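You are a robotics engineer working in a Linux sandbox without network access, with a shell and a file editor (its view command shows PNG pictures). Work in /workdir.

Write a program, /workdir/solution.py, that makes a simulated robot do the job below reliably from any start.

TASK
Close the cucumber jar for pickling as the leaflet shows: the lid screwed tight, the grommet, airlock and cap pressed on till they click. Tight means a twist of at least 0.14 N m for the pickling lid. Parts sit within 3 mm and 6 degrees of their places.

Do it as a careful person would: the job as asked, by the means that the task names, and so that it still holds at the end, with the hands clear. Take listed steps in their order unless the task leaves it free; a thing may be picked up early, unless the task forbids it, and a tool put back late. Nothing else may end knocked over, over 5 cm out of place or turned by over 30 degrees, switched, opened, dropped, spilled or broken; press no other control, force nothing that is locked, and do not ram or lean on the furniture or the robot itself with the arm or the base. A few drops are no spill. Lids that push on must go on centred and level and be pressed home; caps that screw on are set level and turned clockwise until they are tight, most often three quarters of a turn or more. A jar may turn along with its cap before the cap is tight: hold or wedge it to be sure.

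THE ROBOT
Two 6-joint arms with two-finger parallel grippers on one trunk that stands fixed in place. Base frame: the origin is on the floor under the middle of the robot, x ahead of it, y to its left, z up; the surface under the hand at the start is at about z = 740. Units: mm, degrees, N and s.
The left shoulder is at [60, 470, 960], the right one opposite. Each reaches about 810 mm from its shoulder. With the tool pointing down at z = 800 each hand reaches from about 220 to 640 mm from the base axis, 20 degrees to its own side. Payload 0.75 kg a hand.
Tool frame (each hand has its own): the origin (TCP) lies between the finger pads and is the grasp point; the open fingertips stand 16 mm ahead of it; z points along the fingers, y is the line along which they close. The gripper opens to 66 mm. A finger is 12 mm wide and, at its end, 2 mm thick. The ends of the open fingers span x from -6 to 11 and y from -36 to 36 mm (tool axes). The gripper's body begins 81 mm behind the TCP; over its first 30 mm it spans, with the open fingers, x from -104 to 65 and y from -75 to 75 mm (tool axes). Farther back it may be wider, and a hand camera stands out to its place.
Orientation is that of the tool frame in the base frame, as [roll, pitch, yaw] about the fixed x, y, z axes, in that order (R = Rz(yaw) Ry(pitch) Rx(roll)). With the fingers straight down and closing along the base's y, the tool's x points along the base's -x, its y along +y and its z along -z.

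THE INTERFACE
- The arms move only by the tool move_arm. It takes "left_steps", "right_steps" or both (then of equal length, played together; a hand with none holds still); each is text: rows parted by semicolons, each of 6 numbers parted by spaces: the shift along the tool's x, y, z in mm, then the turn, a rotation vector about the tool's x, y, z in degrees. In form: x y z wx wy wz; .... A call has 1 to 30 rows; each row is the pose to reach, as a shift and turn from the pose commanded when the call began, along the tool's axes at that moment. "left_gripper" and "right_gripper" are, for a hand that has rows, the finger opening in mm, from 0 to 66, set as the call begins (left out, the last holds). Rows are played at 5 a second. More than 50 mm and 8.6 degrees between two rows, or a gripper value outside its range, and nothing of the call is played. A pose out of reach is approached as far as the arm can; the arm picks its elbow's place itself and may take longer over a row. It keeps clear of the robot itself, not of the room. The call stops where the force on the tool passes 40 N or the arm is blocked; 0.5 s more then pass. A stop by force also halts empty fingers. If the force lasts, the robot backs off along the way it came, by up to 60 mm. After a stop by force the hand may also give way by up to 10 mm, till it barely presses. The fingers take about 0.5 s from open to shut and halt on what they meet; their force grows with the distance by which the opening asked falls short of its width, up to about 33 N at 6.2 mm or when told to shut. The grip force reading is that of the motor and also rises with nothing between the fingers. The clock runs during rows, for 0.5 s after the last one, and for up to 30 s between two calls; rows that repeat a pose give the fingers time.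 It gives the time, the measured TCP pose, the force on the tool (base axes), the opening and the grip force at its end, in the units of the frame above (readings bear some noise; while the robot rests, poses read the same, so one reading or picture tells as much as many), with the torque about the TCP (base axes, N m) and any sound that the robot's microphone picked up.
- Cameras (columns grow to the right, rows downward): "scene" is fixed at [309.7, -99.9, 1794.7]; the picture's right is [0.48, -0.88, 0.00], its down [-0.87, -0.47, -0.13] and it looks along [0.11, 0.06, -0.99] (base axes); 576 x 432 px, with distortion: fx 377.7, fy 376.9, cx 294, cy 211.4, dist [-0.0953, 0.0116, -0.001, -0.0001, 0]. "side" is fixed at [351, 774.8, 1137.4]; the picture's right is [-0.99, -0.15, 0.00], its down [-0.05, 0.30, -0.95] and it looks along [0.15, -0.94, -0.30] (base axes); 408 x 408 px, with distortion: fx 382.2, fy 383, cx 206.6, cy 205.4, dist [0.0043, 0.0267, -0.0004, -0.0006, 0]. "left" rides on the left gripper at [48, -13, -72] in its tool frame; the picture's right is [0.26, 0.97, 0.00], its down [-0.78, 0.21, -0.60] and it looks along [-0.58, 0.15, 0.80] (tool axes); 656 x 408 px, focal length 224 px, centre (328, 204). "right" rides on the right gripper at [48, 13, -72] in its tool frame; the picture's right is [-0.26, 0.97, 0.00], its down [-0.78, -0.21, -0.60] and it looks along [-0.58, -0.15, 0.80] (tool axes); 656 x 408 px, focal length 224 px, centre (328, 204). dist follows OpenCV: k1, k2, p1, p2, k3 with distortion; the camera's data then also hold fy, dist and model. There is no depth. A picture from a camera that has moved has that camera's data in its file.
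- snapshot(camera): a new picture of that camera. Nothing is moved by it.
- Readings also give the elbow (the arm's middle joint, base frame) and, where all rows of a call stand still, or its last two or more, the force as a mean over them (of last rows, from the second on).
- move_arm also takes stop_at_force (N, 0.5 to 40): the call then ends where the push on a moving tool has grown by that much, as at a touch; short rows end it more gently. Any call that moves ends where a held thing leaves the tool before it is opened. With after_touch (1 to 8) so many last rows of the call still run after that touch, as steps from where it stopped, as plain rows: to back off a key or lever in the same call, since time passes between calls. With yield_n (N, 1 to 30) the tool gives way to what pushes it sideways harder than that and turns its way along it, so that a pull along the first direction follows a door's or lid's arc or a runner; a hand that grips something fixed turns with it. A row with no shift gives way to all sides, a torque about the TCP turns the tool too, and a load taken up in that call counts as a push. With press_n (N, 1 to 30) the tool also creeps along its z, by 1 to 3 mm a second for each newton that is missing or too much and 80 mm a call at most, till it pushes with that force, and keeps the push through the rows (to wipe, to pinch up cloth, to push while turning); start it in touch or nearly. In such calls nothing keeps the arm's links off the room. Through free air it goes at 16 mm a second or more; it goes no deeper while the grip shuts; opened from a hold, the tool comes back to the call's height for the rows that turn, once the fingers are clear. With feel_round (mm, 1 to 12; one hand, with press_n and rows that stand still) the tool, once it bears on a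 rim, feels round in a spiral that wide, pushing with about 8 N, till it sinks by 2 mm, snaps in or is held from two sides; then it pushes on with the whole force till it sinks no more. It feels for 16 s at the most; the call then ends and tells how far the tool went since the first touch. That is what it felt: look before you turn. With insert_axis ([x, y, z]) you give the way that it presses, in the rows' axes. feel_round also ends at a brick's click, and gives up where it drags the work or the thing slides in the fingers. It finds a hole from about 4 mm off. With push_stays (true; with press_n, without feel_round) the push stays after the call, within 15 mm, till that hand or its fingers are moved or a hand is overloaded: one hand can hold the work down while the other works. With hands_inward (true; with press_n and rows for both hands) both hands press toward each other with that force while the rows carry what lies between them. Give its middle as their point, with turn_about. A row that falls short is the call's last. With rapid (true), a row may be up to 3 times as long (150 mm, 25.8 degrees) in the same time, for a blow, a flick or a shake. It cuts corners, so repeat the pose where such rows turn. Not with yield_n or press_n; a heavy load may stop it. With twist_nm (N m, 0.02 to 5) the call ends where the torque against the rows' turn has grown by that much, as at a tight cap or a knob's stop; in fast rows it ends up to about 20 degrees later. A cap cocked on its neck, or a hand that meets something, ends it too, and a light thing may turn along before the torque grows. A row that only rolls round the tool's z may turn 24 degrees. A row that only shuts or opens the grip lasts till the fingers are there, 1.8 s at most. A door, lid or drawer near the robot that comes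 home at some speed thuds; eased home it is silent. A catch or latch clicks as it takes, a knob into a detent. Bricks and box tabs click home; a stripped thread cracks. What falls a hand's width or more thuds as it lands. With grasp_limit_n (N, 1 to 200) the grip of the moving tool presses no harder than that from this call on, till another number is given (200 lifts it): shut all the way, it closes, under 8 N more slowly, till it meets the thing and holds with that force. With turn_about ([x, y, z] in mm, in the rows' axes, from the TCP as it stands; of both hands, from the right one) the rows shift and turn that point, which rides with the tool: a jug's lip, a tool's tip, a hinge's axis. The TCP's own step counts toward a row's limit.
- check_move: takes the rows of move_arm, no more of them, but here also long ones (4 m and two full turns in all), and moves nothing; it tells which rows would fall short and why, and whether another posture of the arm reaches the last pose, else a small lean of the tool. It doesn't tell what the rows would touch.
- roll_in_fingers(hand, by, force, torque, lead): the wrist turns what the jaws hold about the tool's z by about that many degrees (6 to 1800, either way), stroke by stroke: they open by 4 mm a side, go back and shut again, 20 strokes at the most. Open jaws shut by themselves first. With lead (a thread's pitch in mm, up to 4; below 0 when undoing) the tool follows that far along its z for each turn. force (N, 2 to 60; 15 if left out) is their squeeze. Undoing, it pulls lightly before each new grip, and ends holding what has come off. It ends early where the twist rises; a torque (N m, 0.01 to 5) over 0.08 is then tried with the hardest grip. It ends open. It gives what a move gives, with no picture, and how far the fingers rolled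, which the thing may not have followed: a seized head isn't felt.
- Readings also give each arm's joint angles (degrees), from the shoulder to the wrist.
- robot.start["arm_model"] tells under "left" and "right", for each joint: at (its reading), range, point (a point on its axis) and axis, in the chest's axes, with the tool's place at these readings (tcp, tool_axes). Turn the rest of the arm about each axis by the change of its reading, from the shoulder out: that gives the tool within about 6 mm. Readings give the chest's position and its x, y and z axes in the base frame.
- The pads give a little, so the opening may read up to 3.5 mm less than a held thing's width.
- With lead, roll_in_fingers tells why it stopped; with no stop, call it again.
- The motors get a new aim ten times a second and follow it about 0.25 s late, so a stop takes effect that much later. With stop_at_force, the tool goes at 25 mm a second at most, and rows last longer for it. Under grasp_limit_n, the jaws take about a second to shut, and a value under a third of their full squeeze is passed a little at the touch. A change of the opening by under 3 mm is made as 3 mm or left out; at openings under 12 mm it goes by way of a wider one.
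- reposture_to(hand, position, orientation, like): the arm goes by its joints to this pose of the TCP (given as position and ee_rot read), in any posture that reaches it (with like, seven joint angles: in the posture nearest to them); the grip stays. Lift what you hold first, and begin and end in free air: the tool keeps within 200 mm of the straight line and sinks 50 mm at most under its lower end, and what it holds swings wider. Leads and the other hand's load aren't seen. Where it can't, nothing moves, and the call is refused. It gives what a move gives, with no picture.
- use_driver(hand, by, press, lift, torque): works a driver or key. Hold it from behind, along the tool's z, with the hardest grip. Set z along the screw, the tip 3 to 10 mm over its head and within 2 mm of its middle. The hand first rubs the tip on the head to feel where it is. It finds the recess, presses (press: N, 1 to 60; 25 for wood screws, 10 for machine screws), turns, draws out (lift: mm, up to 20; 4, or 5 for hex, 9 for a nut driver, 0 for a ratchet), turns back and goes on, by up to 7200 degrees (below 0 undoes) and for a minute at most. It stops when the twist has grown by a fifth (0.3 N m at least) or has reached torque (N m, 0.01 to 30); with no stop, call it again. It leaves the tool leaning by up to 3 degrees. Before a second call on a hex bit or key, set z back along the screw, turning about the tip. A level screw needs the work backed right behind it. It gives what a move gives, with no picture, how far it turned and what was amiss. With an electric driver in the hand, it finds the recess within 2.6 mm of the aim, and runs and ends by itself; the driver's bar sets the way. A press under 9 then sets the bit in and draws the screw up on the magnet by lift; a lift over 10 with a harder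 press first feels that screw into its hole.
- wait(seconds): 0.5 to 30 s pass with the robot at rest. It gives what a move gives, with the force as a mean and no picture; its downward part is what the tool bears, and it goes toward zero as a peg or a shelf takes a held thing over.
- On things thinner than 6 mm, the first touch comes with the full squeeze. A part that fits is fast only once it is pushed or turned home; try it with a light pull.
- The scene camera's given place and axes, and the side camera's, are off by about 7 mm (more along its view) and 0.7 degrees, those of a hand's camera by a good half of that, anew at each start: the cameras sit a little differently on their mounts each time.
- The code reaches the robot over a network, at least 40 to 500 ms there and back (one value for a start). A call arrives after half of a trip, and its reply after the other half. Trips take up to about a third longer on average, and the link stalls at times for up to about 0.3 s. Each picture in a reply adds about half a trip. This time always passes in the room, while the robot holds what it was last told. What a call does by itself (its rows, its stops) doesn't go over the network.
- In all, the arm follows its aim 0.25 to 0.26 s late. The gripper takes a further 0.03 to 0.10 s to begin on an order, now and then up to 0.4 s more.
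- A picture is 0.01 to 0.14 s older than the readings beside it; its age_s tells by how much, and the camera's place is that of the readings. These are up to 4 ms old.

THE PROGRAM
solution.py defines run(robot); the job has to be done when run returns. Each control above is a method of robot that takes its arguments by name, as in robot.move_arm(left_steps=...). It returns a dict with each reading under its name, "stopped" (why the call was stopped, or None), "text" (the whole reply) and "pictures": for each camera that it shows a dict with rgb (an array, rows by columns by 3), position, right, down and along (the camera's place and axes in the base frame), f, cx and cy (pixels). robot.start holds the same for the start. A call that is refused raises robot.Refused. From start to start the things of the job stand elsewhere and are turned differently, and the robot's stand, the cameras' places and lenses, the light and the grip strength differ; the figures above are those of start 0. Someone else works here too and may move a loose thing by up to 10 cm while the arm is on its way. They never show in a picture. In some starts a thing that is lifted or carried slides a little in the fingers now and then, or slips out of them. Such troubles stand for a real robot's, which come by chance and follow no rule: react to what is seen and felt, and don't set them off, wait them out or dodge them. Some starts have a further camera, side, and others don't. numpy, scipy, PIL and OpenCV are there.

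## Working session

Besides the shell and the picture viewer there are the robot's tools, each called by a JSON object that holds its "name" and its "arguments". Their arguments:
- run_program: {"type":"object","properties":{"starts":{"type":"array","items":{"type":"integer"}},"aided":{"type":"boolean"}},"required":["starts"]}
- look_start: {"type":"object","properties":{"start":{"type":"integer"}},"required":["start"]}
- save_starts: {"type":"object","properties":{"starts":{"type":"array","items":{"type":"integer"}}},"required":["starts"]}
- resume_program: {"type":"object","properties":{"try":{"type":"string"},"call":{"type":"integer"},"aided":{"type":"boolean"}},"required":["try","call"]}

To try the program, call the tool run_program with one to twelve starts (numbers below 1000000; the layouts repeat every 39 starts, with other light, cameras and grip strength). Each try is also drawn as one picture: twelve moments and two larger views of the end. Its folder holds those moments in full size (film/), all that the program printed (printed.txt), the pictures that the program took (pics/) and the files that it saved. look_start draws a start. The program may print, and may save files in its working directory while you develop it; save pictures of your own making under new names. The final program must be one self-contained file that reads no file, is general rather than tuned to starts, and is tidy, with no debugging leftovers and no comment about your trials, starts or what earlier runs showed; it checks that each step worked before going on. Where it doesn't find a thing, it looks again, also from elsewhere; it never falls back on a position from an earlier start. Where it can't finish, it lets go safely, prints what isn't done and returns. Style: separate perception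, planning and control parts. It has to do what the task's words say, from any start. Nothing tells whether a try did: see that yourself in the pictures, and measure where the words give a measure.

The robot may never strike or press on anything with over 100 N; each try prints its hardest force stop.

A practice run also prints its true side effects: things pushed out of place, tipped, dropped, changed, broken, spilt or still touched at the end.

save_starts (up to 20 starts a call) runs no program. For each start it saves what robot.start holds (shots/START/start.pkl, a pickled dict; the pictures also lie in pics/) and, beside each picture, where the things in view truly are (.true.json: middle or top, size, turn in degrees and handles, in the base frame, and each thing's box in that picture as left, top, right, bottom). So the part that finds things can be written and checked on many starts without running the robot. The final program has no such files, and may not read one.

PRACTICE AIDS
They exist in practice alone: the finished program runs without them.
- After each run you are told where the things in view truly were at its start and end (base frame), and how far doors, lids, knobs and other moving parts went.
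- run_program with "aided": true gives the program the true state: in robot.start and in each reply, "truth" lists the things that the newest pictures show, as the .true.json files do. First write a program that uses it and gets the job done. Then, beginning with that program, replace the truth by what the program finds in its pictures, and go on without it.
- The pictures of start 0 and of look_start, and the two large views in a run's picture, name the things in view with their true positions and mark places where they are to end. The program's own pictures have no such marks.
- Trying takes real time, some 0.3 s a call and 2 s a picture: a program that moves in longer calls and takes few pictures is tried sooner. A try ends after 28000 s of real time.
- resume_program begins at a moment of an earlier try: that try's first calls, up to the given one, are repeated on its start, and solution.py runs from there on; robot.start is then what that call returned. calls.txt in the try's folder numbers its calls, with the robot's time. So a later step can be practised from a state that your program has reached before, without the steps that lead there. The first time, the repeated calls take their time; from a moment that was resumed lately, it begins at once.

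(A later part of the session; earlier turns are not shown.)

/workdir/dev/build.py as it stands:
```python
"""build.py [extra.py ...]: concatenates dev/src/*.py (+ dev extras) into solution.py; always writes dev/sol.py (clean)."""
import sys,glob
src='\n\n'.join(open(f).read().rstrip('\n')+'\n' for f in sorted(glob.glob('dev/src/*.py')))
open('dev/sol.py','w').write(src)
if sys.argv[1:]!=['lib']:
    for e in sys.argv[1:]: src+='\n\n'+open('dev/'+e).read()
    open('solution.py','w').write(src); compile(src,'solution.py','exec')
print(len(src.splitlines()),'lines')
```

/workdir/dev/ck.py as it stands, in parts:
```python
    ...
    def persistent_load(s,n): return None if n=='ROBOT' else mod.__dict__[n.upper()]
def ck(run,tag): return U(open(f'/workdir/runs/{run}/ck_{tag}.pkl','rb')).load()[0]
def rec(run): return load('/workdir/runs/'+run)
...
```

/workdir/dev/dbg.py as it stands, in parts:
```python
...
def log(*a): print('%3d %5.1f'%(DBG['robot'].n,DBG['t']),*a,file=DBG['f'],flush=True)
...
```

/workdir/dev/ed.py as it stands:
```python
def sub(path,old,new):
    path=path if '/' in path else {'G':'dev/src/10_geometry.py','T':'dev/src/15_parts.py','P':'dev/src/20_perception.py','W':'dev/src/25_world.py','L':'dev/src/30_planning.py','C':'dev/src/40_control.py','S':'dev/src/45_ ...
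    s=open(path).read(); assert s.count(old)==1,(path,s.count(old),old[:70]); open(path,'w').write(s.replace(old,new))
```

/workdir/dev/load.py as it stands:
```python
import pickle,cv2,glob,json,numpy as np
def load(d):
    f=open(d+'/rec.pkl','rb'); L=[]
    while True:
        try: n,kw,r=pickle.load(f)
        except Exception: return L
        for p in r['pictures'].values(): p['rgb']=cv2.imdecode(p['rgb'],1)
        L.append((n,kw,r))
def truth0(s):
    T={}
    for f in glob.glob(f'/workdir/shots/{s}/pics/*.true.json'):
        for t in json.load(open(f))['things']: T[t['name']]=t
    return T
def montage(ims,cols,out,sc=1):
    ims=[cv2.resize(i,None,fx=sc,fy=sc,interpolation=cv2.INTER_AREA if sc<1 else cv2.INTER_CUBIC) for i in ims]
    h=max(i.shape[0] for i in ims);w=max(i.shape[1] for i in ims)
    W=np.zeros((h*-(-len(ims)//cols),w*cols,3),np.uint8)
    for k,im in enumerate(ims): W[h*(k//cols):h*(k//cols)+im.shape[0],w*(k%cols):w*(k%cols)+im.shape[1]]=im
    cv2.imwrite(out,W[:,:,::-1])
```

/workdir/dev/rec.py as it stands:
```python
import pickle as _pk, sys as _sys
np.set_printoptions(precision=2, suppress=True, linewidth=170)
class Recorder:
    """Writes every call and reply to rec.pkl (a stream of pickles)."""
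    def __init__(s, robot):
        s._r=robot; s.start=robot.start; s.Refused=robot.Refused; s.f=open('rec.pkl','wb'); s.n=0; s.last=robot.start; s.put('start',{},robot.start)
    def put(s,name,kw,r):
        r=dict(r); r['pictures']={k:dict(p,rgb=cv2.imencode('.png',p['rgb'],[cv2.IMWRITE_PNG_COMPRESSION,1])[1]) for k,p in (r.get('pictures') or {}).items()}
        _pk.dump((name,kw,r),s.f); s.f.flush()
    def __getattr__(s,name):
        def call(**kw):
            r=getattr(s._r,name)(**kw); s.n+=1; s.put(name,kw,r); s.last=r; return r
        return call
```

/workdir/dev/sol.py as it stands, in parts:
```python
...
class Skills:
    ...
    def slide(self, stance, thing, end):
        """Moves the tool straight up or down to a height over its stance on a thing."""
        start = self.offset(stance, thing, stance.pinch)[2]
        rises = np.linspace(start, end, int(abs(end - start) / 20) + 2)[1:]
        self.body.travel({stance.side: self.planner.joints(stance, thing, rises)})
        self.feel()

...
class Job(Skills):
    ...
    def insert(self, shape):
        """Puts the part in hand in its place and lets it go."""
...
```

```bash
cd /workdir && sed -n 70,100p dev/mock.py; (timeout 500 python3 dev/mock.py 0 5 > /tmp/m1.txt 2>&1 & timeout 500 python3 dev/mock.py 6 29 > /tmp/m2.txt 2>&1; wait; tail -n 12 /tmp/m1.txt /tmp/m2.txt | cut -c1-200); ls runs/020_start1 | grep -v "^p[0-9]"
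```

```text
        r=dict(stopped=stop,text=text,time_s=s.t,pictures={})
        if text: r['heard']='snap'
        for side in SIDES:
            tcp,ax=arm_chain(side,s.q[side])[2:]
            r.update({side+'_position':tcp,side+'_ee_rot':Rotation.from_matrix(ax).as_euler('xyz',degrees=True),side+'_grip_width':s.g[side],side+'_grip_force':20.*bool(s.held[side]),side+'_ft_force':s.F[side],side+'_torque':s.tq[side]})
        return r
    def snapshot(s,camera):
        s.pics+=1; s.t+=.6; p=dict(s.start['pictures'][camera])
        if camera in SIDES:
            tcp,ax=arm_chain(camera,s.q[camera])[2:]; pl,A=hand_camera(camera); A=ax@A; p.update(position=tcp+ax@pl,right=A[:,0],down=A[:,1],along=A[:,2])
        return dict(pictures={camera:p},truth=[])
M=[None]
def calibrate(w,views):
    for c in w.rig.values: w.rig.wood[c]=np.zeros(3,np.float32)
    for v in views: w.rig.aim(v)
    w.things.update(M[0].things); w.leaflet=M[0].leaflet; M[0].planner=Planner(w); return True
def fit(view,guess,spread,cover=()):
    t=M[0].things[guess.shape]; vis=np.mean(sample(view.free_of(cover),view.project(outline(t,view.place,5)[0])[None]))
    if vis<.4 and view.camera in SIDES: M[0].hit.add((M[0].calls,guess.shape.name,round(vis,2)))
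    return Fit(t,.9*(np.linalg.norm(t.middle-guess.middle)<15),.9,.9,np.eye(3))
def search(w,poses,views): return M[0].things.get(poses[0].shape)
World.calibrate=calibrate; World.sight=lambda *a,**k:None; World.adjust=lambda *a,**k:None; World.search=search; G['fit_outline']=fit; G['find_leaflet']=lambda *a:M[0].leaflet
if '_fit' in G: G['checkpoint']=lambda *a:None
cv2.imwrite=lambda *a:None
if __name__=='__main__':
  a=[x for x in sys.argv[1:] if x!='-v']
  for n in (range(39) if a==['all'] else map(int,a)):
    os.chdir('/workdir'); m=M[0]=Mock(n); m.planner=Planner(World()); os.makedirs('/tmp/mock/%d'%n,exist_ok=True); os.chdir('/tmp/mock/%d'%n); t0=time.time(); msg='ok'
    try: G['run'](m)
    except Exception as e: msg=repr(e)+' '+' < '.join('%s:%d'%(f.name,f.lineno) for f in traceback.extract_tb(e.__traceback__)[::-1][:7] if f.name!='g')
    print(n,msg,'sim %.0f calls %d pics %d cpu %.0f'%(m.t,m.calls,m.pics,time.time()-t0),'on',sum(m.on(t) for t in m.things.values()),'clicks',len(m.clicked),'turn %.0f'%m.turn,sorted(m.hit,key=lambda h:h[0])[:8],flush=True)
==> /tmp/m1.txt <==
0 TypeError("Fit.__init__() missing 1 required positional argument: 'information'") fit:89 < fit:880 < track:1717 < find_jar:1730 < take_stock:2144 < run:2157 sim 24 calls 7 pics 12 cpu 1 on 0 clicks 
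5 TypeError("Fit.__init__() missing 1 required positional argument: 'information'") fit:89 < fit:880 < track:1717 < find_jar:1730 < take_stock:2144 < run:2157 sim 25 calls 7 pics 12 cpu 1 on 0 clicks 

==> /tmp/m2.txt <==
6 TypeError("Fit.__init__() missing 1 required positional argument: 'information'") fit:89 < fit:880 < track:1717 < find_jar:1730 < take_stock:2144 < run:2157 sim 24 calls 7 pics 12 cpu 1 on 0 clicks 
29 TypeError("Fit.__init__() missing 1 required positional argument: 'information'") fit:89 < fit:880 < track:1717 < find_jar:1730 < take_stock:2144 < run:2157 sim 25 calls 7 pics 12 cpu 1 on 0 clicks
calls.txt
ck_airlock.pkl
ck_cap.pkl
ck_float.pkl
ck_grommet.pkl
ck_lid.pkl
ck_press.pkl
ck_weight.pkl
film
film.png
log.txt
pics
printed.txt
rec.pkl
solution.py
```

```bash
cd /workdir && sed -i 's/,.9,.9,np.eye(3))/,.9,.9,0.,np.eye(3))/; s/^World.calibrate=calibrate;/G["stem_contrast"]=lambda *a:0; World.calibrate=calibrate;/' dev/mock.py && (timeout 500 python3 dev/mock.py 0 5 > /tmp/m1.txt 2>&1 & timeout 500 python3 dev/mock.py 6 29 > /tmp/m2.txt 2>&1; wait; tail -n 3 /tmp/m1.txt /tmp/m2.txt | cut -c1-250); grep -h TROUBLE /tmp/mock/{0,5,6,29}/log.txt | head; cat runs/020_start1/printed.txt | tail; head -5 runs/020_start1/calls.txt | cut -c1-200; du -sh runs; df -h /workdir | tail -1
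```

```text
==> /tmp/m1.txt <==
press: in place
weight: in place
5 AssertionError('out of reach') move_arm:42 < call:2177 < send:1422 < travel:1442 < slide:1574 < screw:2011 sim 196 calls 101 pics 36 cpu 3 on 3 clicks 0 turn 440 []

==> /tmp/m2.txt <==
float: in place
cap: in place
29 ok sim 478 calls 256 pics 74 cpu 39 on 7 clicks 3 turn 440 [(190, 'lid', np.float32(0.17)), (225, 'lid', np.float32(0.37)), (253, 'lid', np.float32(0.38))]
press: in place
weight: in place
lid: in place
grommet: in place
airlock: in place
float: in place
cap: in place
1 1.9 s move_arm
2 1.9 s snapshot
3 2.1 s snapshot
4 3.9 s move_arm
5 4.0 s snapshot
1.4G	runs
/dev/vda        252G  3.7G   78G   5% /
```

```bash
cd /workdir && cat /tmp/m1.txt | head -9 | tail -3 | cut -c1-200; grep -n "STROKE" /tmp/mock/5/log.txt; tail -n 12 /tmp/mock/5/log.txt | cut -c1-160
```

```text
cap: in place
0 ok sim 497 calls 273 pics 76 cpu 15 on 7 clicks 3 turn 440 [(242, 'airlock', np.float32(0.28))]
press: in place
138:111 143.8 STROKE left tilt 6 head 20 cost 2.8 160.0
  File "solution.py", line 2189, in g
    r=f(*a,**k)
  File "solution.py", line 1422, in send
    reply = self.listen(self.robot.move_arm(**options))
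                        ~~~~~~~~~~~~~~~~~~~^^^^^^^^^^^
  File "solution.py", line 2177, in call
    r=getattr(s._r,name)(**kw); s.n+=1; s.put(name,kw,r); s.last=r; return r
  File "/workdir/dev/mock.py", line 42, in move_arm
    s.P[side],s.R[side]=P0+R0@row[:3],R0@turn(row[3:]); c=arm_joints(side,s.P[side],s.R[side]); assert np.isfinite(c).all(),'out of reach'
                                                                                                       ~~~~~~~~~~~~~~~~~~^^
AssertionError: out of reach
```

```bash
cd /workdir && python3 - <<'E'
import sys; sys.path.insert(0,'dev')
from ed import sub
sub('J','self.slide(turned, lid, 45)','self.slide(turned, lid, 25)')
E
python3 dev/build.py rec.py dbg.py && (timeout 550 python3 dev/mock.py $(seq 5 19) > /tmp/m1.txt 2>&1 & timeout 550 python3 dev/mock.py $(seq 20 38) > /tmp/m2.txt 2>&1; wait; cat /tmp/m1.txt /tmp/m2.txt | grep -v "in place" | sed 's/np.float32//g' | cut -c1-220)
```

```text
2256 lines
5 ok sim 391 calls 215 pics 67 cpu 12 on 7 clicks 3 turn 440 [(191, 'airlock', (0.35))]
6 ok sim 432 calls 237 pics 72 cpu 14 on 7 clicks 3 turn 440 []
7 ok sim 472 calls 255 pics 73 cpu 14 on 7 clicks 3 turn 440 [(216, 'lid', (0.18)), (242, 'lid', (0.34)), (253, 'lid', (0.26))]
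8 ok sim 469 calls 264 pics 74 cpu 21 on 7 clicks 3 turn 440 [(237, 'airlock', (0.19))]
9 ok sim 400 calls 217 pics 67 cpu 13 on 7 clicks 3 turn 440 [(165, 'lid', (0.21)), (185, 'lid', (0.39)), (193, 'airlock', (0.19))]
10 ok sim 527 calls 295 pics 79 cpu 15 on 7 clicks 3 turn 439 [(268, 'lid', (0.21))]
11 ok sim 432 calls 227 pics 71 cpu 17 on 7 clicks 3 turn 440 [(123, 'lid', (0.39)), (165, 'lid', (0.35)), (180, 'lid', (0.31)), (204, 'airlock', (0.33))]
12 ok sim 390 calls 211 pics 67 cpu 14 on 7 clicks 3 turn 440 [(176, 'lid', (0.4)), (184, 'airlock', (0.4))]
13 ok sim 410 calls 223 pics 70 cpu 16 on 7 clicks 3 turn 440 [(190, 'lid', (0.23)), (220, 'lid', (0.37))]
14 ok sim 387 calls 207 pics 67 cpu 13 on 7 clicks 3 turn 440 [(177, 'lid', (0.38)), (185, 'lid', (0.22)), (194, 'lid', (0.32)), (204, 'lid', (0.38))]
15 ok sim 406 calls 220 pics 67 cpu 14 on 7 clicks 3 turn 440 [(197, 'airlock', (0.28))]
16 ok sim 402 calls 211 pics 67 cpu 15 on 7 clicks 3 turn 440 [(146, 'lid', (0.24)), (158, 'lid', (0.33)), (175, 'lid', (0.34)), (184, 'airlock', (0.25))]
17 ok sim 383 calls 212 pics 67 cpu 15 on 7 clicks 3 turn 440 [(178, 'lid', (0.39))]
18 ok sim 422 calls 233 pics 70 cpu 17 on 7 clicks 3 turn 440 [(158, 'lid', (0.23)), (206, 'airlock', (0.26))]
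19 ok sim 446 calls 250 pics 72 cpu 16 on 7 clicks 3 turn 440 [(182, 'lid', (0.23)), (222, 'airlock', (0.28))]
20 ok sim 425 calls 228 pics 70 cpu 15 on 7 clicks 3 turn 440 [(165, 'lid', (0.18))]
21 ok sim 419 calls 231 pics 70 cpu 20 on 7 clicks 3 turn 440 [(159, 'lid', (0.18)), (228, 'lid', (0.38))]
22 ok sim 484 calls 262 pics 76 cpu 18 on 7 clicks 3 turn 440 [(236, 'airlock', (0.33))]
23 ok sim 381 calls 201 pics 67 cpu 13 on 7 clicks 3 turn 440 []
24 ok sim 410 calls 227 pics 68 cpu 12 on 7 clicks 3 turn 440 [(155, 'lid', (0.26)), (193, 'lid', (0.32)), (202, 'airlock', (0.25))]
25 ok sim 472 calls 255 pics 76 cpu 15 on 7 clicks 3 turn 440 [(175, 'lid', (0.18)), (241, 'lid', (0.29))]
26 ok sim 468 calls 259 pics 73 cpu 17 on 7 clicks 3 turn 440 []
27 ok sim 433 calls 231 pics 70 cpu 18 on 7 clicks 3 turn 440 [(206, 'airlock', (0.27))]
28 ok sim 414 calls 219 pics 68 cpu 15 on 7 clicks 3 turn 440 [(149, 'lid', (0.18))]
29 ok sim 478 calls 256 pics 74 cpu 45 on 7 clicks 3 turn 440 [(190, 'lid', (0.17)), (225, 'lid', (0.37)), (253, 'lid', (0.38))]
30 ok sim 420 calls 221 pics 70 cpu 47 on 7 clicks 3 turn 440 [(149, 'lid', (0.23)), (197, 'airlock', (0.31))]
31 ok sim 388 calls 207 pics 67 cpu 15 on 7 clicks 3 turn 440 [(182, 'airlock', (0.24))]
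32 ok sim 400 calls 215 pics 68 cpu 14 on 7 clicks 3 turn 440 [(172, 'lid', (0.3)), (184, 'lid', (0.2))]
33 ok sim 404 calls 221 pics 67 cpu 16 on 7 clicks 3 turn 440 [(169, 'lid', (0.38)), (196, 'airlock', (0.32))]
34 ok sim 400 calls 216 pics 70 cpu 16 on 7 clicks 3 turn 440 [(193, 'airlock', (0.23))]
35 ok sim 465 calls 253 pics 74 cpu 20 on 7 clicks 3 turn 440 [(228, 'lid', (0.17))]
36 ok sim 408 calls 227 pics 68 cpu 14 on 7 clicks 3 turn 440 [(157, 'lid', (0.23)), (178, 'lid', (0.34)), (192, 'lid', (0.31)), (200, 'airlock', (0.37))]
37 ok sim 493 calls 267 pics 78 cpu 25 on 7 clicks 3 turn 440 [(184, 'lid', (0.23)), (217, 'lid', (0.22))]
38 ok sim 404 calls 217 pics 70 cpu 16 on 7 clicks 3 turn 440 []
```

{"name": "run_program", "arguments": {"starts": [8,9,10,11,12,13,14,15], "aided": true}}

```text
start 8: the program ran to its end; ended at 487 s after 363 calls; force stops 0; side effects: none; picture: runs/021_start8/film.png
truly, at the start (base frame, mm): cucumber jar middle [360.0, -204.0, 822.0], turned 0.0 degrees; pickle press middle [304.0, -3.0, 759.0], turned 143.0 degrees; pickling weight middle [466.0, -27.0, 757.0], turned 79.0 degrees; airlock float middle [242.0, -221.0, 761.0], turned -93.0 degrees; pickling lid middle [444.0, 150.0, 758.0], turned -113.0 degrees; grommet middle [220.0, -278.0, 748.0], turned -26.0 degrees; airlock middle [248.0, -141.0, 757.0], turned -169.0 degrees; airlock cap middle [357.0, -438.0, 746.0], turned 133.0 degrees; airlock block middle [400.0, -350.0, 754.0], turned -90.0 degrees; pickling leaflet middle [679.0, -50.0, 873.0], turned -103.0 degrees
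truly, at the end (base frame, mm): cucumber jar middle [417.0, -147.0, 823.0], turned -8.0 degrees; pickle press middle [418.0, -147.0, 881.0], turned 112.0 degrees; pickling weight middle [417.0, -147.0, 883.0], turned 81.0 degrees; airlock float middle [418.0, -147.0, 971.0], turned -107.0 degrees; pickling lid middle [417.0, -147.0, 909.0], turned 107.0 degrees; grommet middle [417.0, -147.0, 928.0], turned -53.0 degrees; airlock middle [417.0, -147.0, 962.0], turned -18.0 degrees; airlock cap middle [417.0, -147.0, 1007.0], turned 169.0 degrees; pinwheel middle [330.0, 706.0, 755.0], turned -100.0 degrees; pinwheel middle [250.0, 706.0, 755.0], turned 11.0 degrees; pinwheel middle [410.0, 706.0, 755.0], turned 8.0 degrees; airlock block middle [400.0, -350.0, 754.0], turned -90.0 degrees; baking sheet middle [330.0, 745.0, 744.0], turned -90.0 degrees; pinwheel middle [330.0, 784.0, 755.0], turned 94.0 degrees; pinwheel middle [250.0, 784.0, 755.0], turned -45.0 degrees; pinwheel middle [410.0, 784.0, 755.0], turned -111.0 degrees
press: in place
weight: in place
lid: in place
grommet: in place
airlock: in place
float: in place
cap: in place

start 9: the program ran to its end; ended at 494 s after 344 calls; force stops 0; side effects: none; picture: runs/021_start9/film.png
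truly, at the start (base frame, mm): cucumber jar middle [337.0, -137.0, 822.0], turned -139.0 degrees; pickle press middle [362.0, 14.0, 759.0], turned -112.0 degrees; pickling weight middle [294.0, 165.0, 757.0], turned -97.0 degrees; airlock float middle [515.0, -36.0, 761.0], turned 72.0 degrees; pickling lid middle [443.0, 184.0, 758.0], turned -95.0 degrees; grommet middle [462.0, -65.0, 748.0], turned 57.0 degrees; airlock middle [486.0, -164.0, 757.0], turned 76.0 degrees; airlock cap middle [292.0, -326.0, 746.0], turned -105.0 degrees; airlock block middle [450.0, -250.0, 754.0], turned -90.0 degrees; pickling leaflet middle [715.0, -76.0, 873.0], turned -98.0 degrees
truly, at the end (base frame, mm): cucumber jar middle [337.0, -138.0, 822.0], turned -139.0 degrees; pickle press middle [338.0, -137.0, 881.0], turned -117.0 degrees; pickling weight middle [338.0, -137.0, 883.0], turned -113.0 degrees; airlock float middle [338.0, -139.0, 971.0], turned 55.0 degrees; pickling lid middle [337.0, -138.0, 909.0], turned 100.0 degrees; grommet middle [337.0, -138.0, 928.0], turned 33.0 degrees; airlock middle [337.0, -138.0, 962.0], turned 129.0 degrees; airlock cap middle [337.0, -138.0, 1007.0], turned -85.0 degrees; pinwheel middle [300.0, 806.0, 755.0], turned 11.0 degrees
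press: in place
weight: in place
lid: in place
grommet: the hand has met something: stopped in row 2 (right hand): the held thing left the tool; the commanded pose is now the measured one
grommet: in place
airlock: in place
float: in place
cap: in place

start 10: the program ran to its end; ended at 625 s after 491 calls; force stops 0; side effects: none; picture: runs/021_start10/film.png
truly, at the start (base frame, mm): cucumber jar middle [572.0, -77.0, 822.0], turned 169.0 degrees; pickle press middle [552.0, 41.0, 759.0], turned 105.0 degrees; pickling weight middle [349.0, 41.0, 757.0], turned 142.0 degrees; airlock float middle [385.0, -59.0, 761.0], turned 3.0 degrees; pickling lid middle [501.0, 311.0, 758.0], turned -103.0 degrees; grommet middle [473.0, -85.0, 748.0], turned -56.0 degrees; airlock middle [390.0, -144.0, 757.0], turned -56.0 degrees; airlock cap middle [620.0, -212.0, 746.0], turned 92.0 degrees; airlock block middle [500.0, -200.0, 754.0], turned -90.0 degrees
truly, at the end (base frame, mm): cucumber jar middle [569.0, -75.0, 822.0], turned 169.0 degrees; pickle press middle [570.0, -76.0, 881.0], turned 77.0 degrees; pickling weight middle [569.0, -76.0, 883.0], turned 112.0 degrees; airlock float middle [569.0, -74.0, 971.0], turned 72.0 degrees; pickling lid middle [569.0, -75.0, 909.0], turned 99.0 degrees; grommet middle [569.0, -75.0, 928.0], turned -72.0 degrees; airlock middle [569.0, -75.0, 962.0], turned -71.0 degrees; airlock cap middle [569.0, -75.0, 1007.0], turned 88.0 degrees
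press: in place
weight: the arm did not get there: stopped in row 6 (right hand): the held thing left the tool; the commanded pose is now the measured one
weight: in place
lid: the lid is not where it was
lid: the lid is not where it was
lid: in place
grommet: the grommet is held in a way that does not reach the jar
grommet: a pose is out of reach
grommet: in place
airlock: in place
float: the float is not where it was
float: in place
cap: in place

start 11: the program ran to its end; ended at 590 s after 451 calls; force stops 0; side effects: none; picture: runs/021_start11/film.png
truly, at the start (base frame, mm): cucumber jar middle [402.0, 122.0, 822.0], turned 19.0 degrees; pickle press middle [452.0, 319.0, 759.0], turned 84.0 degrees; pickling weight middle [583.0, 283.0, 757.0], turned -75.0 degrees; airlock float middle [491.0, -35.0, 761.0], turned -8.0 degrees; pickling lid middle [612.0, 140.0, 758.0], turned -12.0 degrees; grommet middle [426.0, -301.0, 748.0], turned -141.0 degrees; airlock middle [336.0, -2.0, 757.0], turned 35.0 degrees; airlock cap middle [575.0, -125.0, 746.0], turned 26.0 degrees; airlock block middle [500.0, -200.0, 754.0], turned -90.0 degrees
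truly, at the end (base frame, mm): cucumber jar middle [404.0, 122.0, 822.0], turned 17.0 degrees; pickling weight middle [403.0, 123.0, 883.0], turned -100.0 degrees; airlock float middle [403.0, 124.0, 972.0], turned -31.0 degrees; pickling lid middle [404.0, 122.0, 909.0], turned -126.0 degrees; grommet middle [404.0, 122.0, 928.0], turned 153.0 degrees; airlock middle [404.0, 122.0, 963.0], turned -108.0 degrees; airlock cap middle [404.0, 122.0, 1007.0], turned 110.0 degrees
press: in place
weight: in place
lid: in place
grommet: the hand has met something: stopped in row 2 (right hand): the held thing left the tool; the commanded pose is now the measured one
grommet: the grommet does not go in
grommet: a pose is out of reach
grommet: in place
airlock: in place
float: in place
cap: in place

start 12: the program ran to its end; ended at 451 s after 348 calls; force stops 0; side effects: none; picture: runs/021_start12/film.png
truly, at the start (base frame, mm): cucumber jar middle [386.0, -48.0, 822.0], turned 1.0 degrees; pickle press middle [421.0, 75.0, 759.0], turned 105.0 degrees; pickling weight middle [561.0, 170.0, 757.0], turned -126.0 degrees; airlock float middle [257.0, -129.0, 761.0], turned 89.0 degrees; pickling lid middle [481.0, -200.0, 758.0], turned 90.0 degrees; grommet middle [577.0, -172.0, 748.0], turned 77.0 degrees; airlock middle [335.0, -178.0, 757.0], turned 136.0 degrees; airlock cap middle [525.0, -395.0, 746.0], turned -101.0 degrees; airlock block middle [450.0, -300.0, 754.0], turned -90.0 degrees
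truly, at the end (base frame, mm): cucumber jar middle [387.0, -48.0, 822.0], turned 1.0 degrees; pickle press middle [387.0, -48.0, 881.0], turned 92.0 degrees; pickling weight middle [387.0, -49.0, 883.0], turned -155.0 degrees; airlock float middle [387.0, -50.0, 971.0], turned 74.0 degrees; pickling lid middle [387.0, -48.0, 909.0], turned 12.0 degrees; grommet middle [387.0, -48.0, 928.0], turned 106.0 degrees; airlock middle [387.0, -48.0, 962.0], turned -42.0 degrees; airlock cap middle [387.0, -48.0, 1007.0], turned -62.0 degrees
press: the press is not between the fingers
press: in place
weight: in place
lid: in place
grommet: in place
airlock: in place
float: in place
cap: in place

start 13: the program ran to its end; ended at 447 s after 338 calls; force stops 0; side effects: none; picture: runs/021_start13/film.png
truly, at the start (base frame, mm): cucumber jar middle [534.0, -187.0, 822.0], turned 128.0 degrees; pickle press middle [324.0, 0.0, 759.0], turned 10.0 degrees; pickling weight middle [399.0, 137.0, 757.0], turned 155.0 degrees; airlock float middle [297.0, -234.0, 761.0], turned -123.0 degrees; pickling lid middle [493.0, -17.0, 758.0], turned -85.0 degrees; grommet middle [306.0, -357.0, 748.0], turned -144.0 degrees; airlock middle [384.0, -105.0, 757.0], turned 101.0 degrees; airlock cap middle [467.0, -391.0, 746.0], turned -134.0 degrees; airlock block middle [450.0, -300.0, 754.0], turned -90.0 degrees; pickling leaflet middle [728.0, -166.0, 873.0], turned -94.0 degrees
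truly, at the end (base frame, mm): cucumber jar middle [534.0, -187.0, 823.0], turned 128.0 degrees; pickle press middle [534.0, -185.0, 881.0], turned -23.0 degrees; pickling weight middle [534.0, -185.0, 883.0], turned 107.0 degrees; airlock float middle [534.0, -186.0, 971.0], turned 169.0 degrees; pickling lid middle [534.0, -187.0, 909.0], turned 149.0 degrees; grommet middle [534.0, -187.0, 928.0], turned -46.0 degrees; airlock middle [534.0, -187.0, 962.0], turned -75.0 degrees; airlock cap middle [534.0, -187.0, 1007.0], turned -119.0 degrees
press: in place
weight: in place
lid: in place
grommet: in place
airlock: in place
float: in place
cap: in place

start 14: the program ran to its end; ended at 471 s after 347 calls; force stops 0; side effects: none; picture: runs/021_start14/film.png
truly, at the start (base frame, mm): cucumber jar middle [338.0, 18.0, 822.0], turned -159.0 degrees; pickle press middle [257.0, 306.0, 759.0], turned 105.0 degrees; pickling weight middle [538.0, 87.0, 757.0], turned 120.0 degrees; airlock float middle [464.0, -90.0, 761.0], turned 36.0 degrees; pickling lid middle [386.0, 167.0, 758.0], turned -178.0 degrees; grommet middle [522.0, -199.0, 748.0], turned 174.0 degrees; airlock middle [372.0, -121.0, 757.0], turned -173.0 degrees; airlock cap middle [247.0, -285.0, 746.0], turned 47.0 degrees; airlock block middle [450.0, -200.0, 754.0], turned -90.0 degrees
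truly, at the end (base frame, mm): cucumber jar middle [337.0, 18.0, 823.0], turned -159.0 degrees; pickle press middle [337.0, 16.0, 881.0], turned 84.0 degrees; pickling weight middle [337.0, 17.0, 883.0], turned 100.0 degrees; airlock float middle [337.0, 15.0, 972.0], turned 62.0 degrees; pickling lid middle [337.0, 18.0, 909.0], turned 69.0 degrees; grommet middle [337.0, 18.0, 928.0], turned -156.0 degrees; airlock middle [337.0, 18.0, 963.0], turned -130.0 degrees; airlock cap middle [337.0, 18.0, 1007.0], turned -78.0 degrees
press: in place
weight: in place
lid: in place
grommet: the grommet is not where it was
grommet: in place
airlock: in place
float: the float does not show in its place
float: in place
cap: in place

start 15: the program ran to its end; ended at 376 s after 239 calls; force stops 0; side effects: none; picture: runs/021_start15/film.png
truly, at the start (base frame, mm): cucumber jar middle [346.0, -51.0, 822.0], turned 145.0 degrees; pickle press middle [511.0, 351.0, 759.0], turned -81.0 degrees; pickling weight middle [371.0, 366.0, 757.0], turned -134.0 degrees; airlock float middle [473.0, -62.0, 761.0], turned -148.0 degrees; pickling lid middle [563.0, 122.0, 758.0], turned -151.0 degrees; grommet middle [369.0, 76.0, 748.0], turned -37.0 degrees; airlock middle [562.0, -361.0, 757.0], turned -12.0 degrees; airlock cap middle [357.0, -378.0, 746.0], turned -23.0 degrees; airlock block middle [500.0, -150.0, 754.0], turned -90.0 degrees; pickling leaflet middle [744.0, 8.0, 873.0], turned -92.0 degrees
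truly, at the end (base frame, mm): cucumber jar middle [346.0, -53.0, 823.0], turned 142.0 degrees; pickle press middle [347.0, -54.0, 881.0], turned -120.0 degrees; pickling weight middle [346.0, -53.0, 883.0], turned -123.0 degrees; airlock float middle [473.0, -62.0, 761.0], turned -148.0 degrees; pickling lid middle [346.0, -53.0, 909.0], turned 86.0 degrees; grommet middle [361.0, 163.0, 752.0], turned -41.0 degrees; airlock middle [562.0, -361.0, 757.0], turned -12.0 degrees; airlock cap middle [357.0, -378.0, 746.0], turned -23.0 degrees
press: in place
weight: in place
lid: in place
grommet: the arm did not get there: stopped in row 4 (left hand): the held thing left the tool; the commanded pose is now the measured one
grommet: the grommet is not where it was
grommet: the grommet is not where it was
grommet: the grommet is not where it was
grommet: the grommet is not where it was
grommet: the grommet is not where it was
Stopped: the grommet is not in place after 6 attempts. Not done: grommet, airlock, float, cap.
```

```bash
cd /workdir
cp -r dev/src dev/src_run021; cp dev/sol.py dev/sol_021.py; grep -n "TROUBLE\|SLID" runs/021_start{9,10,11,12,14,15}/log.txt | cut -c1-170
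```

```text
runs/021_start9/log.txt:305:182 262.9 TROUBLE the hand has met something: stopped in row 2 (right hand): the held thing left the tool; the commanded pose is now the measu
runs/021_start9/log.txt:323:193 284.5 SLID [-1.9  0.2 -3. ] 1.8 deg
runs/021_start10/log.txt:137: 91 119.1 TROUBLE the arm did not get there: stopped in row 6 (right hand): the held thing left the tool; the commanded pose is now the measu
runs/021_start10/log.txt:141: 93 121.5 TROUBLE the weight has slipped out of the fingers
runs/021_start10/log.txt:264:162 208.1 SLID [ 2.4 -0.1  0. ] 2.2 deg
runs/021_start10/log.txt:325:195 248.8 TROUBLE the lid is not where it was
runs/021_start10/log.txt:358:213 273.5 TROUBLE the lid is not where it was
runs/021_start10/log.txt:484:290 375.4 SLID [-3.2 -0.3  4.2] 5.7 deg
runs/021_start10/log.txt:486:290 375.4 TROUBLE the grommet is held in a way that does not reach the jar
runs/021_start10/log.txt:537:319 420.8 SLID [-2.3 -0.   1.6] 5.1 deg
runs/021_start10/log.txt:553:325 426.5 TROUBLE a pose is out of reach
runs/021_start10/log.txt:671:393 516.7 TROUBLE the float is not where it was
runs/021_start11/log.txt:189:112 135.1 SLID [-2.  -0.1  1.2] 2.1 deg
runs/021_start11/log.txt:262:162 224.5 SLID [-2.2 -0.3  4.2] 2.0 deg
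runs/021_start11/log.txt:280:170 236.3 TROUBLE the hand has met something: stopped in row 2 (right hand): the held thing left the tool; the commanded pose is now the meas
runs/021_start11/log.txt:294:178 255.3 SLID [-4.5 -0.2 -5.2] 10.7 deg
runs/021_start11/log.txt:449:249 322.5 TROUBLE the grommet does not go in
runs/021_start11/log.txt:463:257 341.7 SLID [2.4 0.2 0.3] 12.5 deg
runs/021_start11/log.txt:481:265 350.5 SLID [ 2.3  0.7 -3.7] 0.2 deg
runs/021_start11/log.txt:532:288 372.0 SLID [-2.6  0.1  1.5] 9.9 deg
runs/021_start11/log.txt:555:298 381.3 SLID [-1.   0.  -0.2] 4.8 deg
runs/021_start11/log.txt:561:300 382.7 SLID [-2.8 -0.6  4.4] 4.0 deg
runs/021_start11/log.txt:563:300 382.7 TROUBLE a pose is out of reach
runs/021_start11/log.txt:710:387 506.2 SLID [-2.9  0.2  0.3] 3.6 deg
runs/021_start12/log.txt:19: 24  37.6 TROUBLE the press is not between the fingers
runs/021_start12/log.txt:333:202 277.1 SLID [-2.9  0.   3. ] 4.0 deg
runs/021_start12/log.txt:518:305 404.3 SLID [-0.9  0.   3.1] 1.1 deg
runs/021_start14/log.txt:256:156 226.8 TROUBLE the grommet is not where it was
runs/021_start14/log.txt:280:172 248.2 SLID [-3.   0.1  2.9] 4.6 deg
runs/021_start14/log.txt:497:292 398.8 TROUBLE the float does not show in its place
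runs/021_start15/log.txt:58: 47  72.6 SLID [ 1.3 -0.1  1.8] 1.7 deg
runs/021_start15/log.txt:275:172 273.8 TROUBLE the arm did not get there: stopped in row 4 (left hand): the held thing left the tool; the commanded pose is now the measur
runs/021_start15/log.txt:279:174 276.7 TROUBLE the grommet has slipped out of the fingers
runs/021_start15/log.txt:298:184 291.8 TROUBLE the grommet is not where it was
runs/021_start15/log.txt:312:196 310.6 TROUBLE the grommet is not where it was
runs/021_start15/log.txt:327:210 330.8 TROUBLE the grommet is not where it was
runs/021_start15/log.txt:341:222 347.7 TROUBLE the grommet is not where it was
runs/021_start15/log.txt:356:236 368.7 TROUBLE the grommet is not where it was
runs/021_start15/log.txt:357:236 368.7 TROUBLE the grommet is not in place after 6 attempts
```

```bash
cd /workdir && cat > dev/tr.py <<'E'
"""tr.py run from to [name..]: log lines between two call numbers, with the truth at snapshots."""
import sys; sys.path.insert(0,'/workdir/dev')
from load import *
run,a,b=sys.argv[1],int(sys.argv[2]),int(sys.argv[3]); names=sys.argv[4:]
L=load('/workdir/runs/'+run); done=set()
for line in open(f'/workdir/runs/{run}/log.txt'):
    try: n=int(line.split()[0])
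    except Exception: continue
    if a<=n<=b:
        if n not in done and n<len(L):
            done.add(n)
            for t in L[n][2].get('truth') or []:
                if L[n][0]=='snapshot' and any(t['name'].endswith(x) for x in names): print('        TRUE',n,t['name'],t['centre'],'tilt',t.get('tilt'),'yaw',t.get('yaw'))
        print(' '.join(line.split())[:175].replace('[ ','['))
E
python3 - <<'E'
import sys; sys.path.insert(0,'/workdir/dev')
from load import *
L=load('runs/021_start9')
for n,k,r in L[60:64]: print(n,r.get('truth'))
E
```

```text
snapshot [{'name': 'cucumber jar', 'centre': [337.0, -137.0, 823.0], 'size': [94.0, 94.0, 165.0], 'yaw': -139.0, 'tilt': 0, 'foot_top_z': [740.0, 905.0]}, {'name': 'pickle press', 'centre': [337.0, -137.0, 881.0], 'size': [72.0, 72.0, 39.0], 'yaw': -117.0, 'tilt': 0, 'foot_top_z': [862.0, 901.0]}, {'name': 'pickling weight', 'centre': [293.0, 160.0, 799.0], 'size': [68.0, 65.0, 34.0], 'yaw': -97.0, 'tilt': 1, 'foot_top_z': [782.0, 817.0]}, {'name': 'airlock float', 'centre': [515.0, -36.0, 761.0], 'size': [23.0, 23.0, 42.0], 'yaw': 72.0, 'tilt': 0, 'foot_top_z': [740.0, 782.0]}, {'name': 'pickling lid', 'centre': [443.0, 184.0, 758.0], 'size': [93.0, 93.0, 36.0], 'yaw': -95.0, 'tilt': 0, 'foot_top_z': [740.0, 776.0]}, {'name': 'grommet', 'centre': [462.0, -65.0, 748.0], 'size': [26.0, 26.0, 17.0], 'yaw': 57.0, 'tilt': 0, 'foot_top_z': [740.0, 757.0]}, {'name': 'airlock', 'centre': [486.0, -164.0, 757.0], 'size': [34.0, 34.0, 92.0], 'yaw': 76.0, 'tilt': 90, 'foot_top_z': [737.0, 777.0]}, {'name': 'airlock cap', 'centre': [292.0, -326.0, 746.0], 'size': [40.0, 40.0, 12.0], 'yaw': -105.0, 'tilt': 0, 'foot_top_z': [740.0, 752.0]}, {'name': 'pinwheel', 'centre': [300.0, 806.0, 755.0], 'size': [45.0, 44.0, 23.0], 'yaw': 11.0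, 'tilt': 0, 'foot_top_z': [744.0, 767.0]}, {'name': 'airlock block', 'centre': [450.0, -250.0, 754.0], 'size': [70.0, 60.0, 28.0], 'yaw': -90.0, 'tilt': 0, 'foot_top_z': [740.0, 768.0]}]
move_arm [{'name': 'cucumber jar', 'centre': [337.0, -137.0, 823.0], 'size': [94.0, 94.0, 165.0], 'yaw': -139.0, 'tilt': 0, 'foot_top_z': [740.0, 905.0]}, {'name': 'pickle press', 'centre': [337.0, -137.0, 881.0], 'size': [72.0, 72.0, 39.0], 'yaw': -117.0, 'tilt': 0, 'foot_top_z': [862.0, 901.0]}, {'name': 'pickling weight', 'centre': [237.0, -83.0, 1012.0], 'size': [68.0, 65.0, 34.0], 'yaw': -112.0, 'tilt': 0, 'foot_top_z': [995.0, 1029.0]}, {'name': 'airlock float', 'centre': [515.0, -36.0, 761.0], 'size': [23.0, 23.0, 42.0], 'yaw': 72.0, 'tilt': 0, 'foot_top_z': [740.0, 782.0]}, {'name': 'pickling lid', 'centre': [443.0, 184.0, 758.0], 'size': [93.0, 93.0, 36.0], 'yaw': -95.0, 'tilt': 0, 'foot_top_z': [740.0, 776.0]}, {'name': 'grommet', 'centre': [462.0, -65.0, 748.0], 'size': [26.0, 26.0, 17.0], 'yaw': 57.0, 'tilt': 0, 'foot_top_z': [740.0, 757.0]}, {'name': 'airlock', 'centre': [486.0, -164.0, 757.0], 'size': [34.0, 34.0, 92.0], 'yaw': 76.0, 'tilt': 90, 'foot_top_z': [737.0, 777.0]}, {'name': 'airlock cap', 'centre': [292.0, -326.0, 746.0], 'size': [40.0, 40.0, 12.0], 'yaw': -105.0, 'tilt': 0, 'foot_top_z': [740.0, 752.0]}, {'name': 'airlock block', 'centre': [450.0, -250.0, 754.0], 'size': [70.0, 60.0, 28.0], 'yaw': -90.0, 'tilt': 0, 'foot_top_z': [740.0, 768.0]}, {'name': 'pinwheel', 'centre': [300.0, 806.0, 755.0], 'size': [45.0, 44.0, 23.0], 'yaw': 11.0, 'tilt': 0, 'foot_top_z': [744.0, 767.0]}]
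snapshot [{'name': 'cucumber jar', 'centre': [337.0, -137.0, 823.0], 'size': [94.0, 94.0, 165.0], 'yaw': -139.0, 'tilt': 0, 'foot_top_z': [740.0, 905.0]}, {'name': 'pickle press', 'centre': [337.0, -137.0, 881.0], 'size': [72.0, 72.0, 39.0], 'yaw': -117.0, 'tilt': 0, 'foot_top_z': [862.0, 901.0]}, {'name': 'pickling weight', 'centre': [237.0, -83.0, 1012.0], 'size': [68.0, 65.0, 34.0], 'yaw': -112.0, 'tilt': 0, 'foot_top_z': [995.0, 1029.0]}, {'name': 'airlock float', 'centre': [515.0, -36.0, 761.0], 'size': [23.0, 23.0, 42.0], 'yaw': 72.0, 'tilt': 0, 'foot_top_z': [740.0, 782.0]}, {'name': 'pickling lid', 'centre': [443.0, 184.0, 758.0], 'size': [93.0, 93.0, 36.0], 'yaw': -95.0, 'tilt': 0, 'foot_top_z': [740.0, 776.0]}, {'name': 'grommet', 'centre': [462.0, -65.0, 748.0], 'size': [26.0, 26.0, 17.0], 'yaw': 57.0, 'tilt': 0, 'foot_top_z': [740.0, 757.0]}, {'name': 'airlock', 'centre': [486.0, -164.0, 757.0], 'size': [34.0, 34.0, 92.0], 'yaw': 76.0, 'tilt': 90, 'foot_top_z': [737.0, 777.0]}, {'name': 'airlock cap', 'centre': [292.0, -326.0, 746.0], 'size': [40.0, 40.0, 12.0], 'yaw': -105.0, 'tilt': 0, 'foot_top_z': [740.0, 752.0]}, {'name': 'airlock block', 'centre': [450.0, -250.0, 754.0], 'size': [70.0, 60.0, 28.0], 'yaw': -90.0, 'tilt': 0, 'foot_top_z': [740.0, 768.0]}, {'name': 'pinwheel', 'centre': [300.0, 806.0, 755.0], 'size': [45.0, 44.0, 23.0], 'yaw': 11.0, 'tilt': 0, 'foot_top_z': [744.0, 767.0]}]
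move_arm [{'name': 'cucumber jar', 'centre': [337.0, -137.0, 823.0], 'size': [94.0, 94.0, 165.0], 'yaw': -139.0, 'tilt': 0, 'foot_top_z': [740.0, 905.0]}, {'name': 'pickle press', 'centre': [337.0, -137.0, 881.0], 'size': [72.0, 72.0, 39.0], 'yaw': -117.0, 'tilt': 0, 'foot_top_z': [862.0, 901.0]}, {'name': 'pickling weight', 'centre': [338.0, -135.0, 948.0], 'size': [68.0, 65.0, 34.0], 'yaw': -112.0, 'tilt': 0, 'foot_top_z': [930.0, 965.0]}, {'name': 'airlock float', 'centre': [515.0, -36.0, 761.0], 'size': [23.0, 23.0, 42.0], 'yaw': 72.0, 'tilt': 0, 'foot_top_z': [740.0, 782.0]}, {'name': 'pickling lid', 'centre': [443.0, 184.0, 758.0], 'size': [93.0, 93.0, 36.0], 'yaw': -95.0, 'tilt': 0, 'foot_top_z': [740.0, 776.0]}, {'name': 'grommet', 'centre': [462.0, -65.0, 748.0], 'size': [26.0, 26.0, 17.0], 'yaw': 57.0, 'tilt': 0, 'foot_top_z': [740.0, 757.0]}, {'name': 'airlock', 'centre': [486.0, -164.0, 757.0], 'size': [34.0, 34.0, 92.0], 'yaw': 76.0, 'tilt': 90, 'foot_top_z': [737.0, 777.0]}, {'name': 'airlock cap', 'centre': [292.0, -326.0, 746.0], 'size': [40.0, 40.0, 12.0], 'yaw': -105.0, 'tilt': 0, 'foot_top_z': [740.0, 752.0]}, {'name': 'airlock block', 'centre': [450.0, -250.0, 754.0], 'size': [70.0, 60.0, 28.0], 'yaw': -90.0, 'tilt': 0, 'foot_top_z': [740.0, 768.0]}, {'name': 'pickling leaflet', 'centre': [715.0, -76.0, 873.0], 'size': [420.0, 193.0, 265.0], 'yaw': -98.0, 'tilt': 0, 'foot_top_z': [740.0, 1005.0]}, {'name': 'pinwheel', 'centre': [300.0, 806.0, 755.0], 'size': [45.0, 44.0, 23.0], 'yaw': 11.0, 'tilt': 0, 'foot_top_z': [744.0, 767.0]}]
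```

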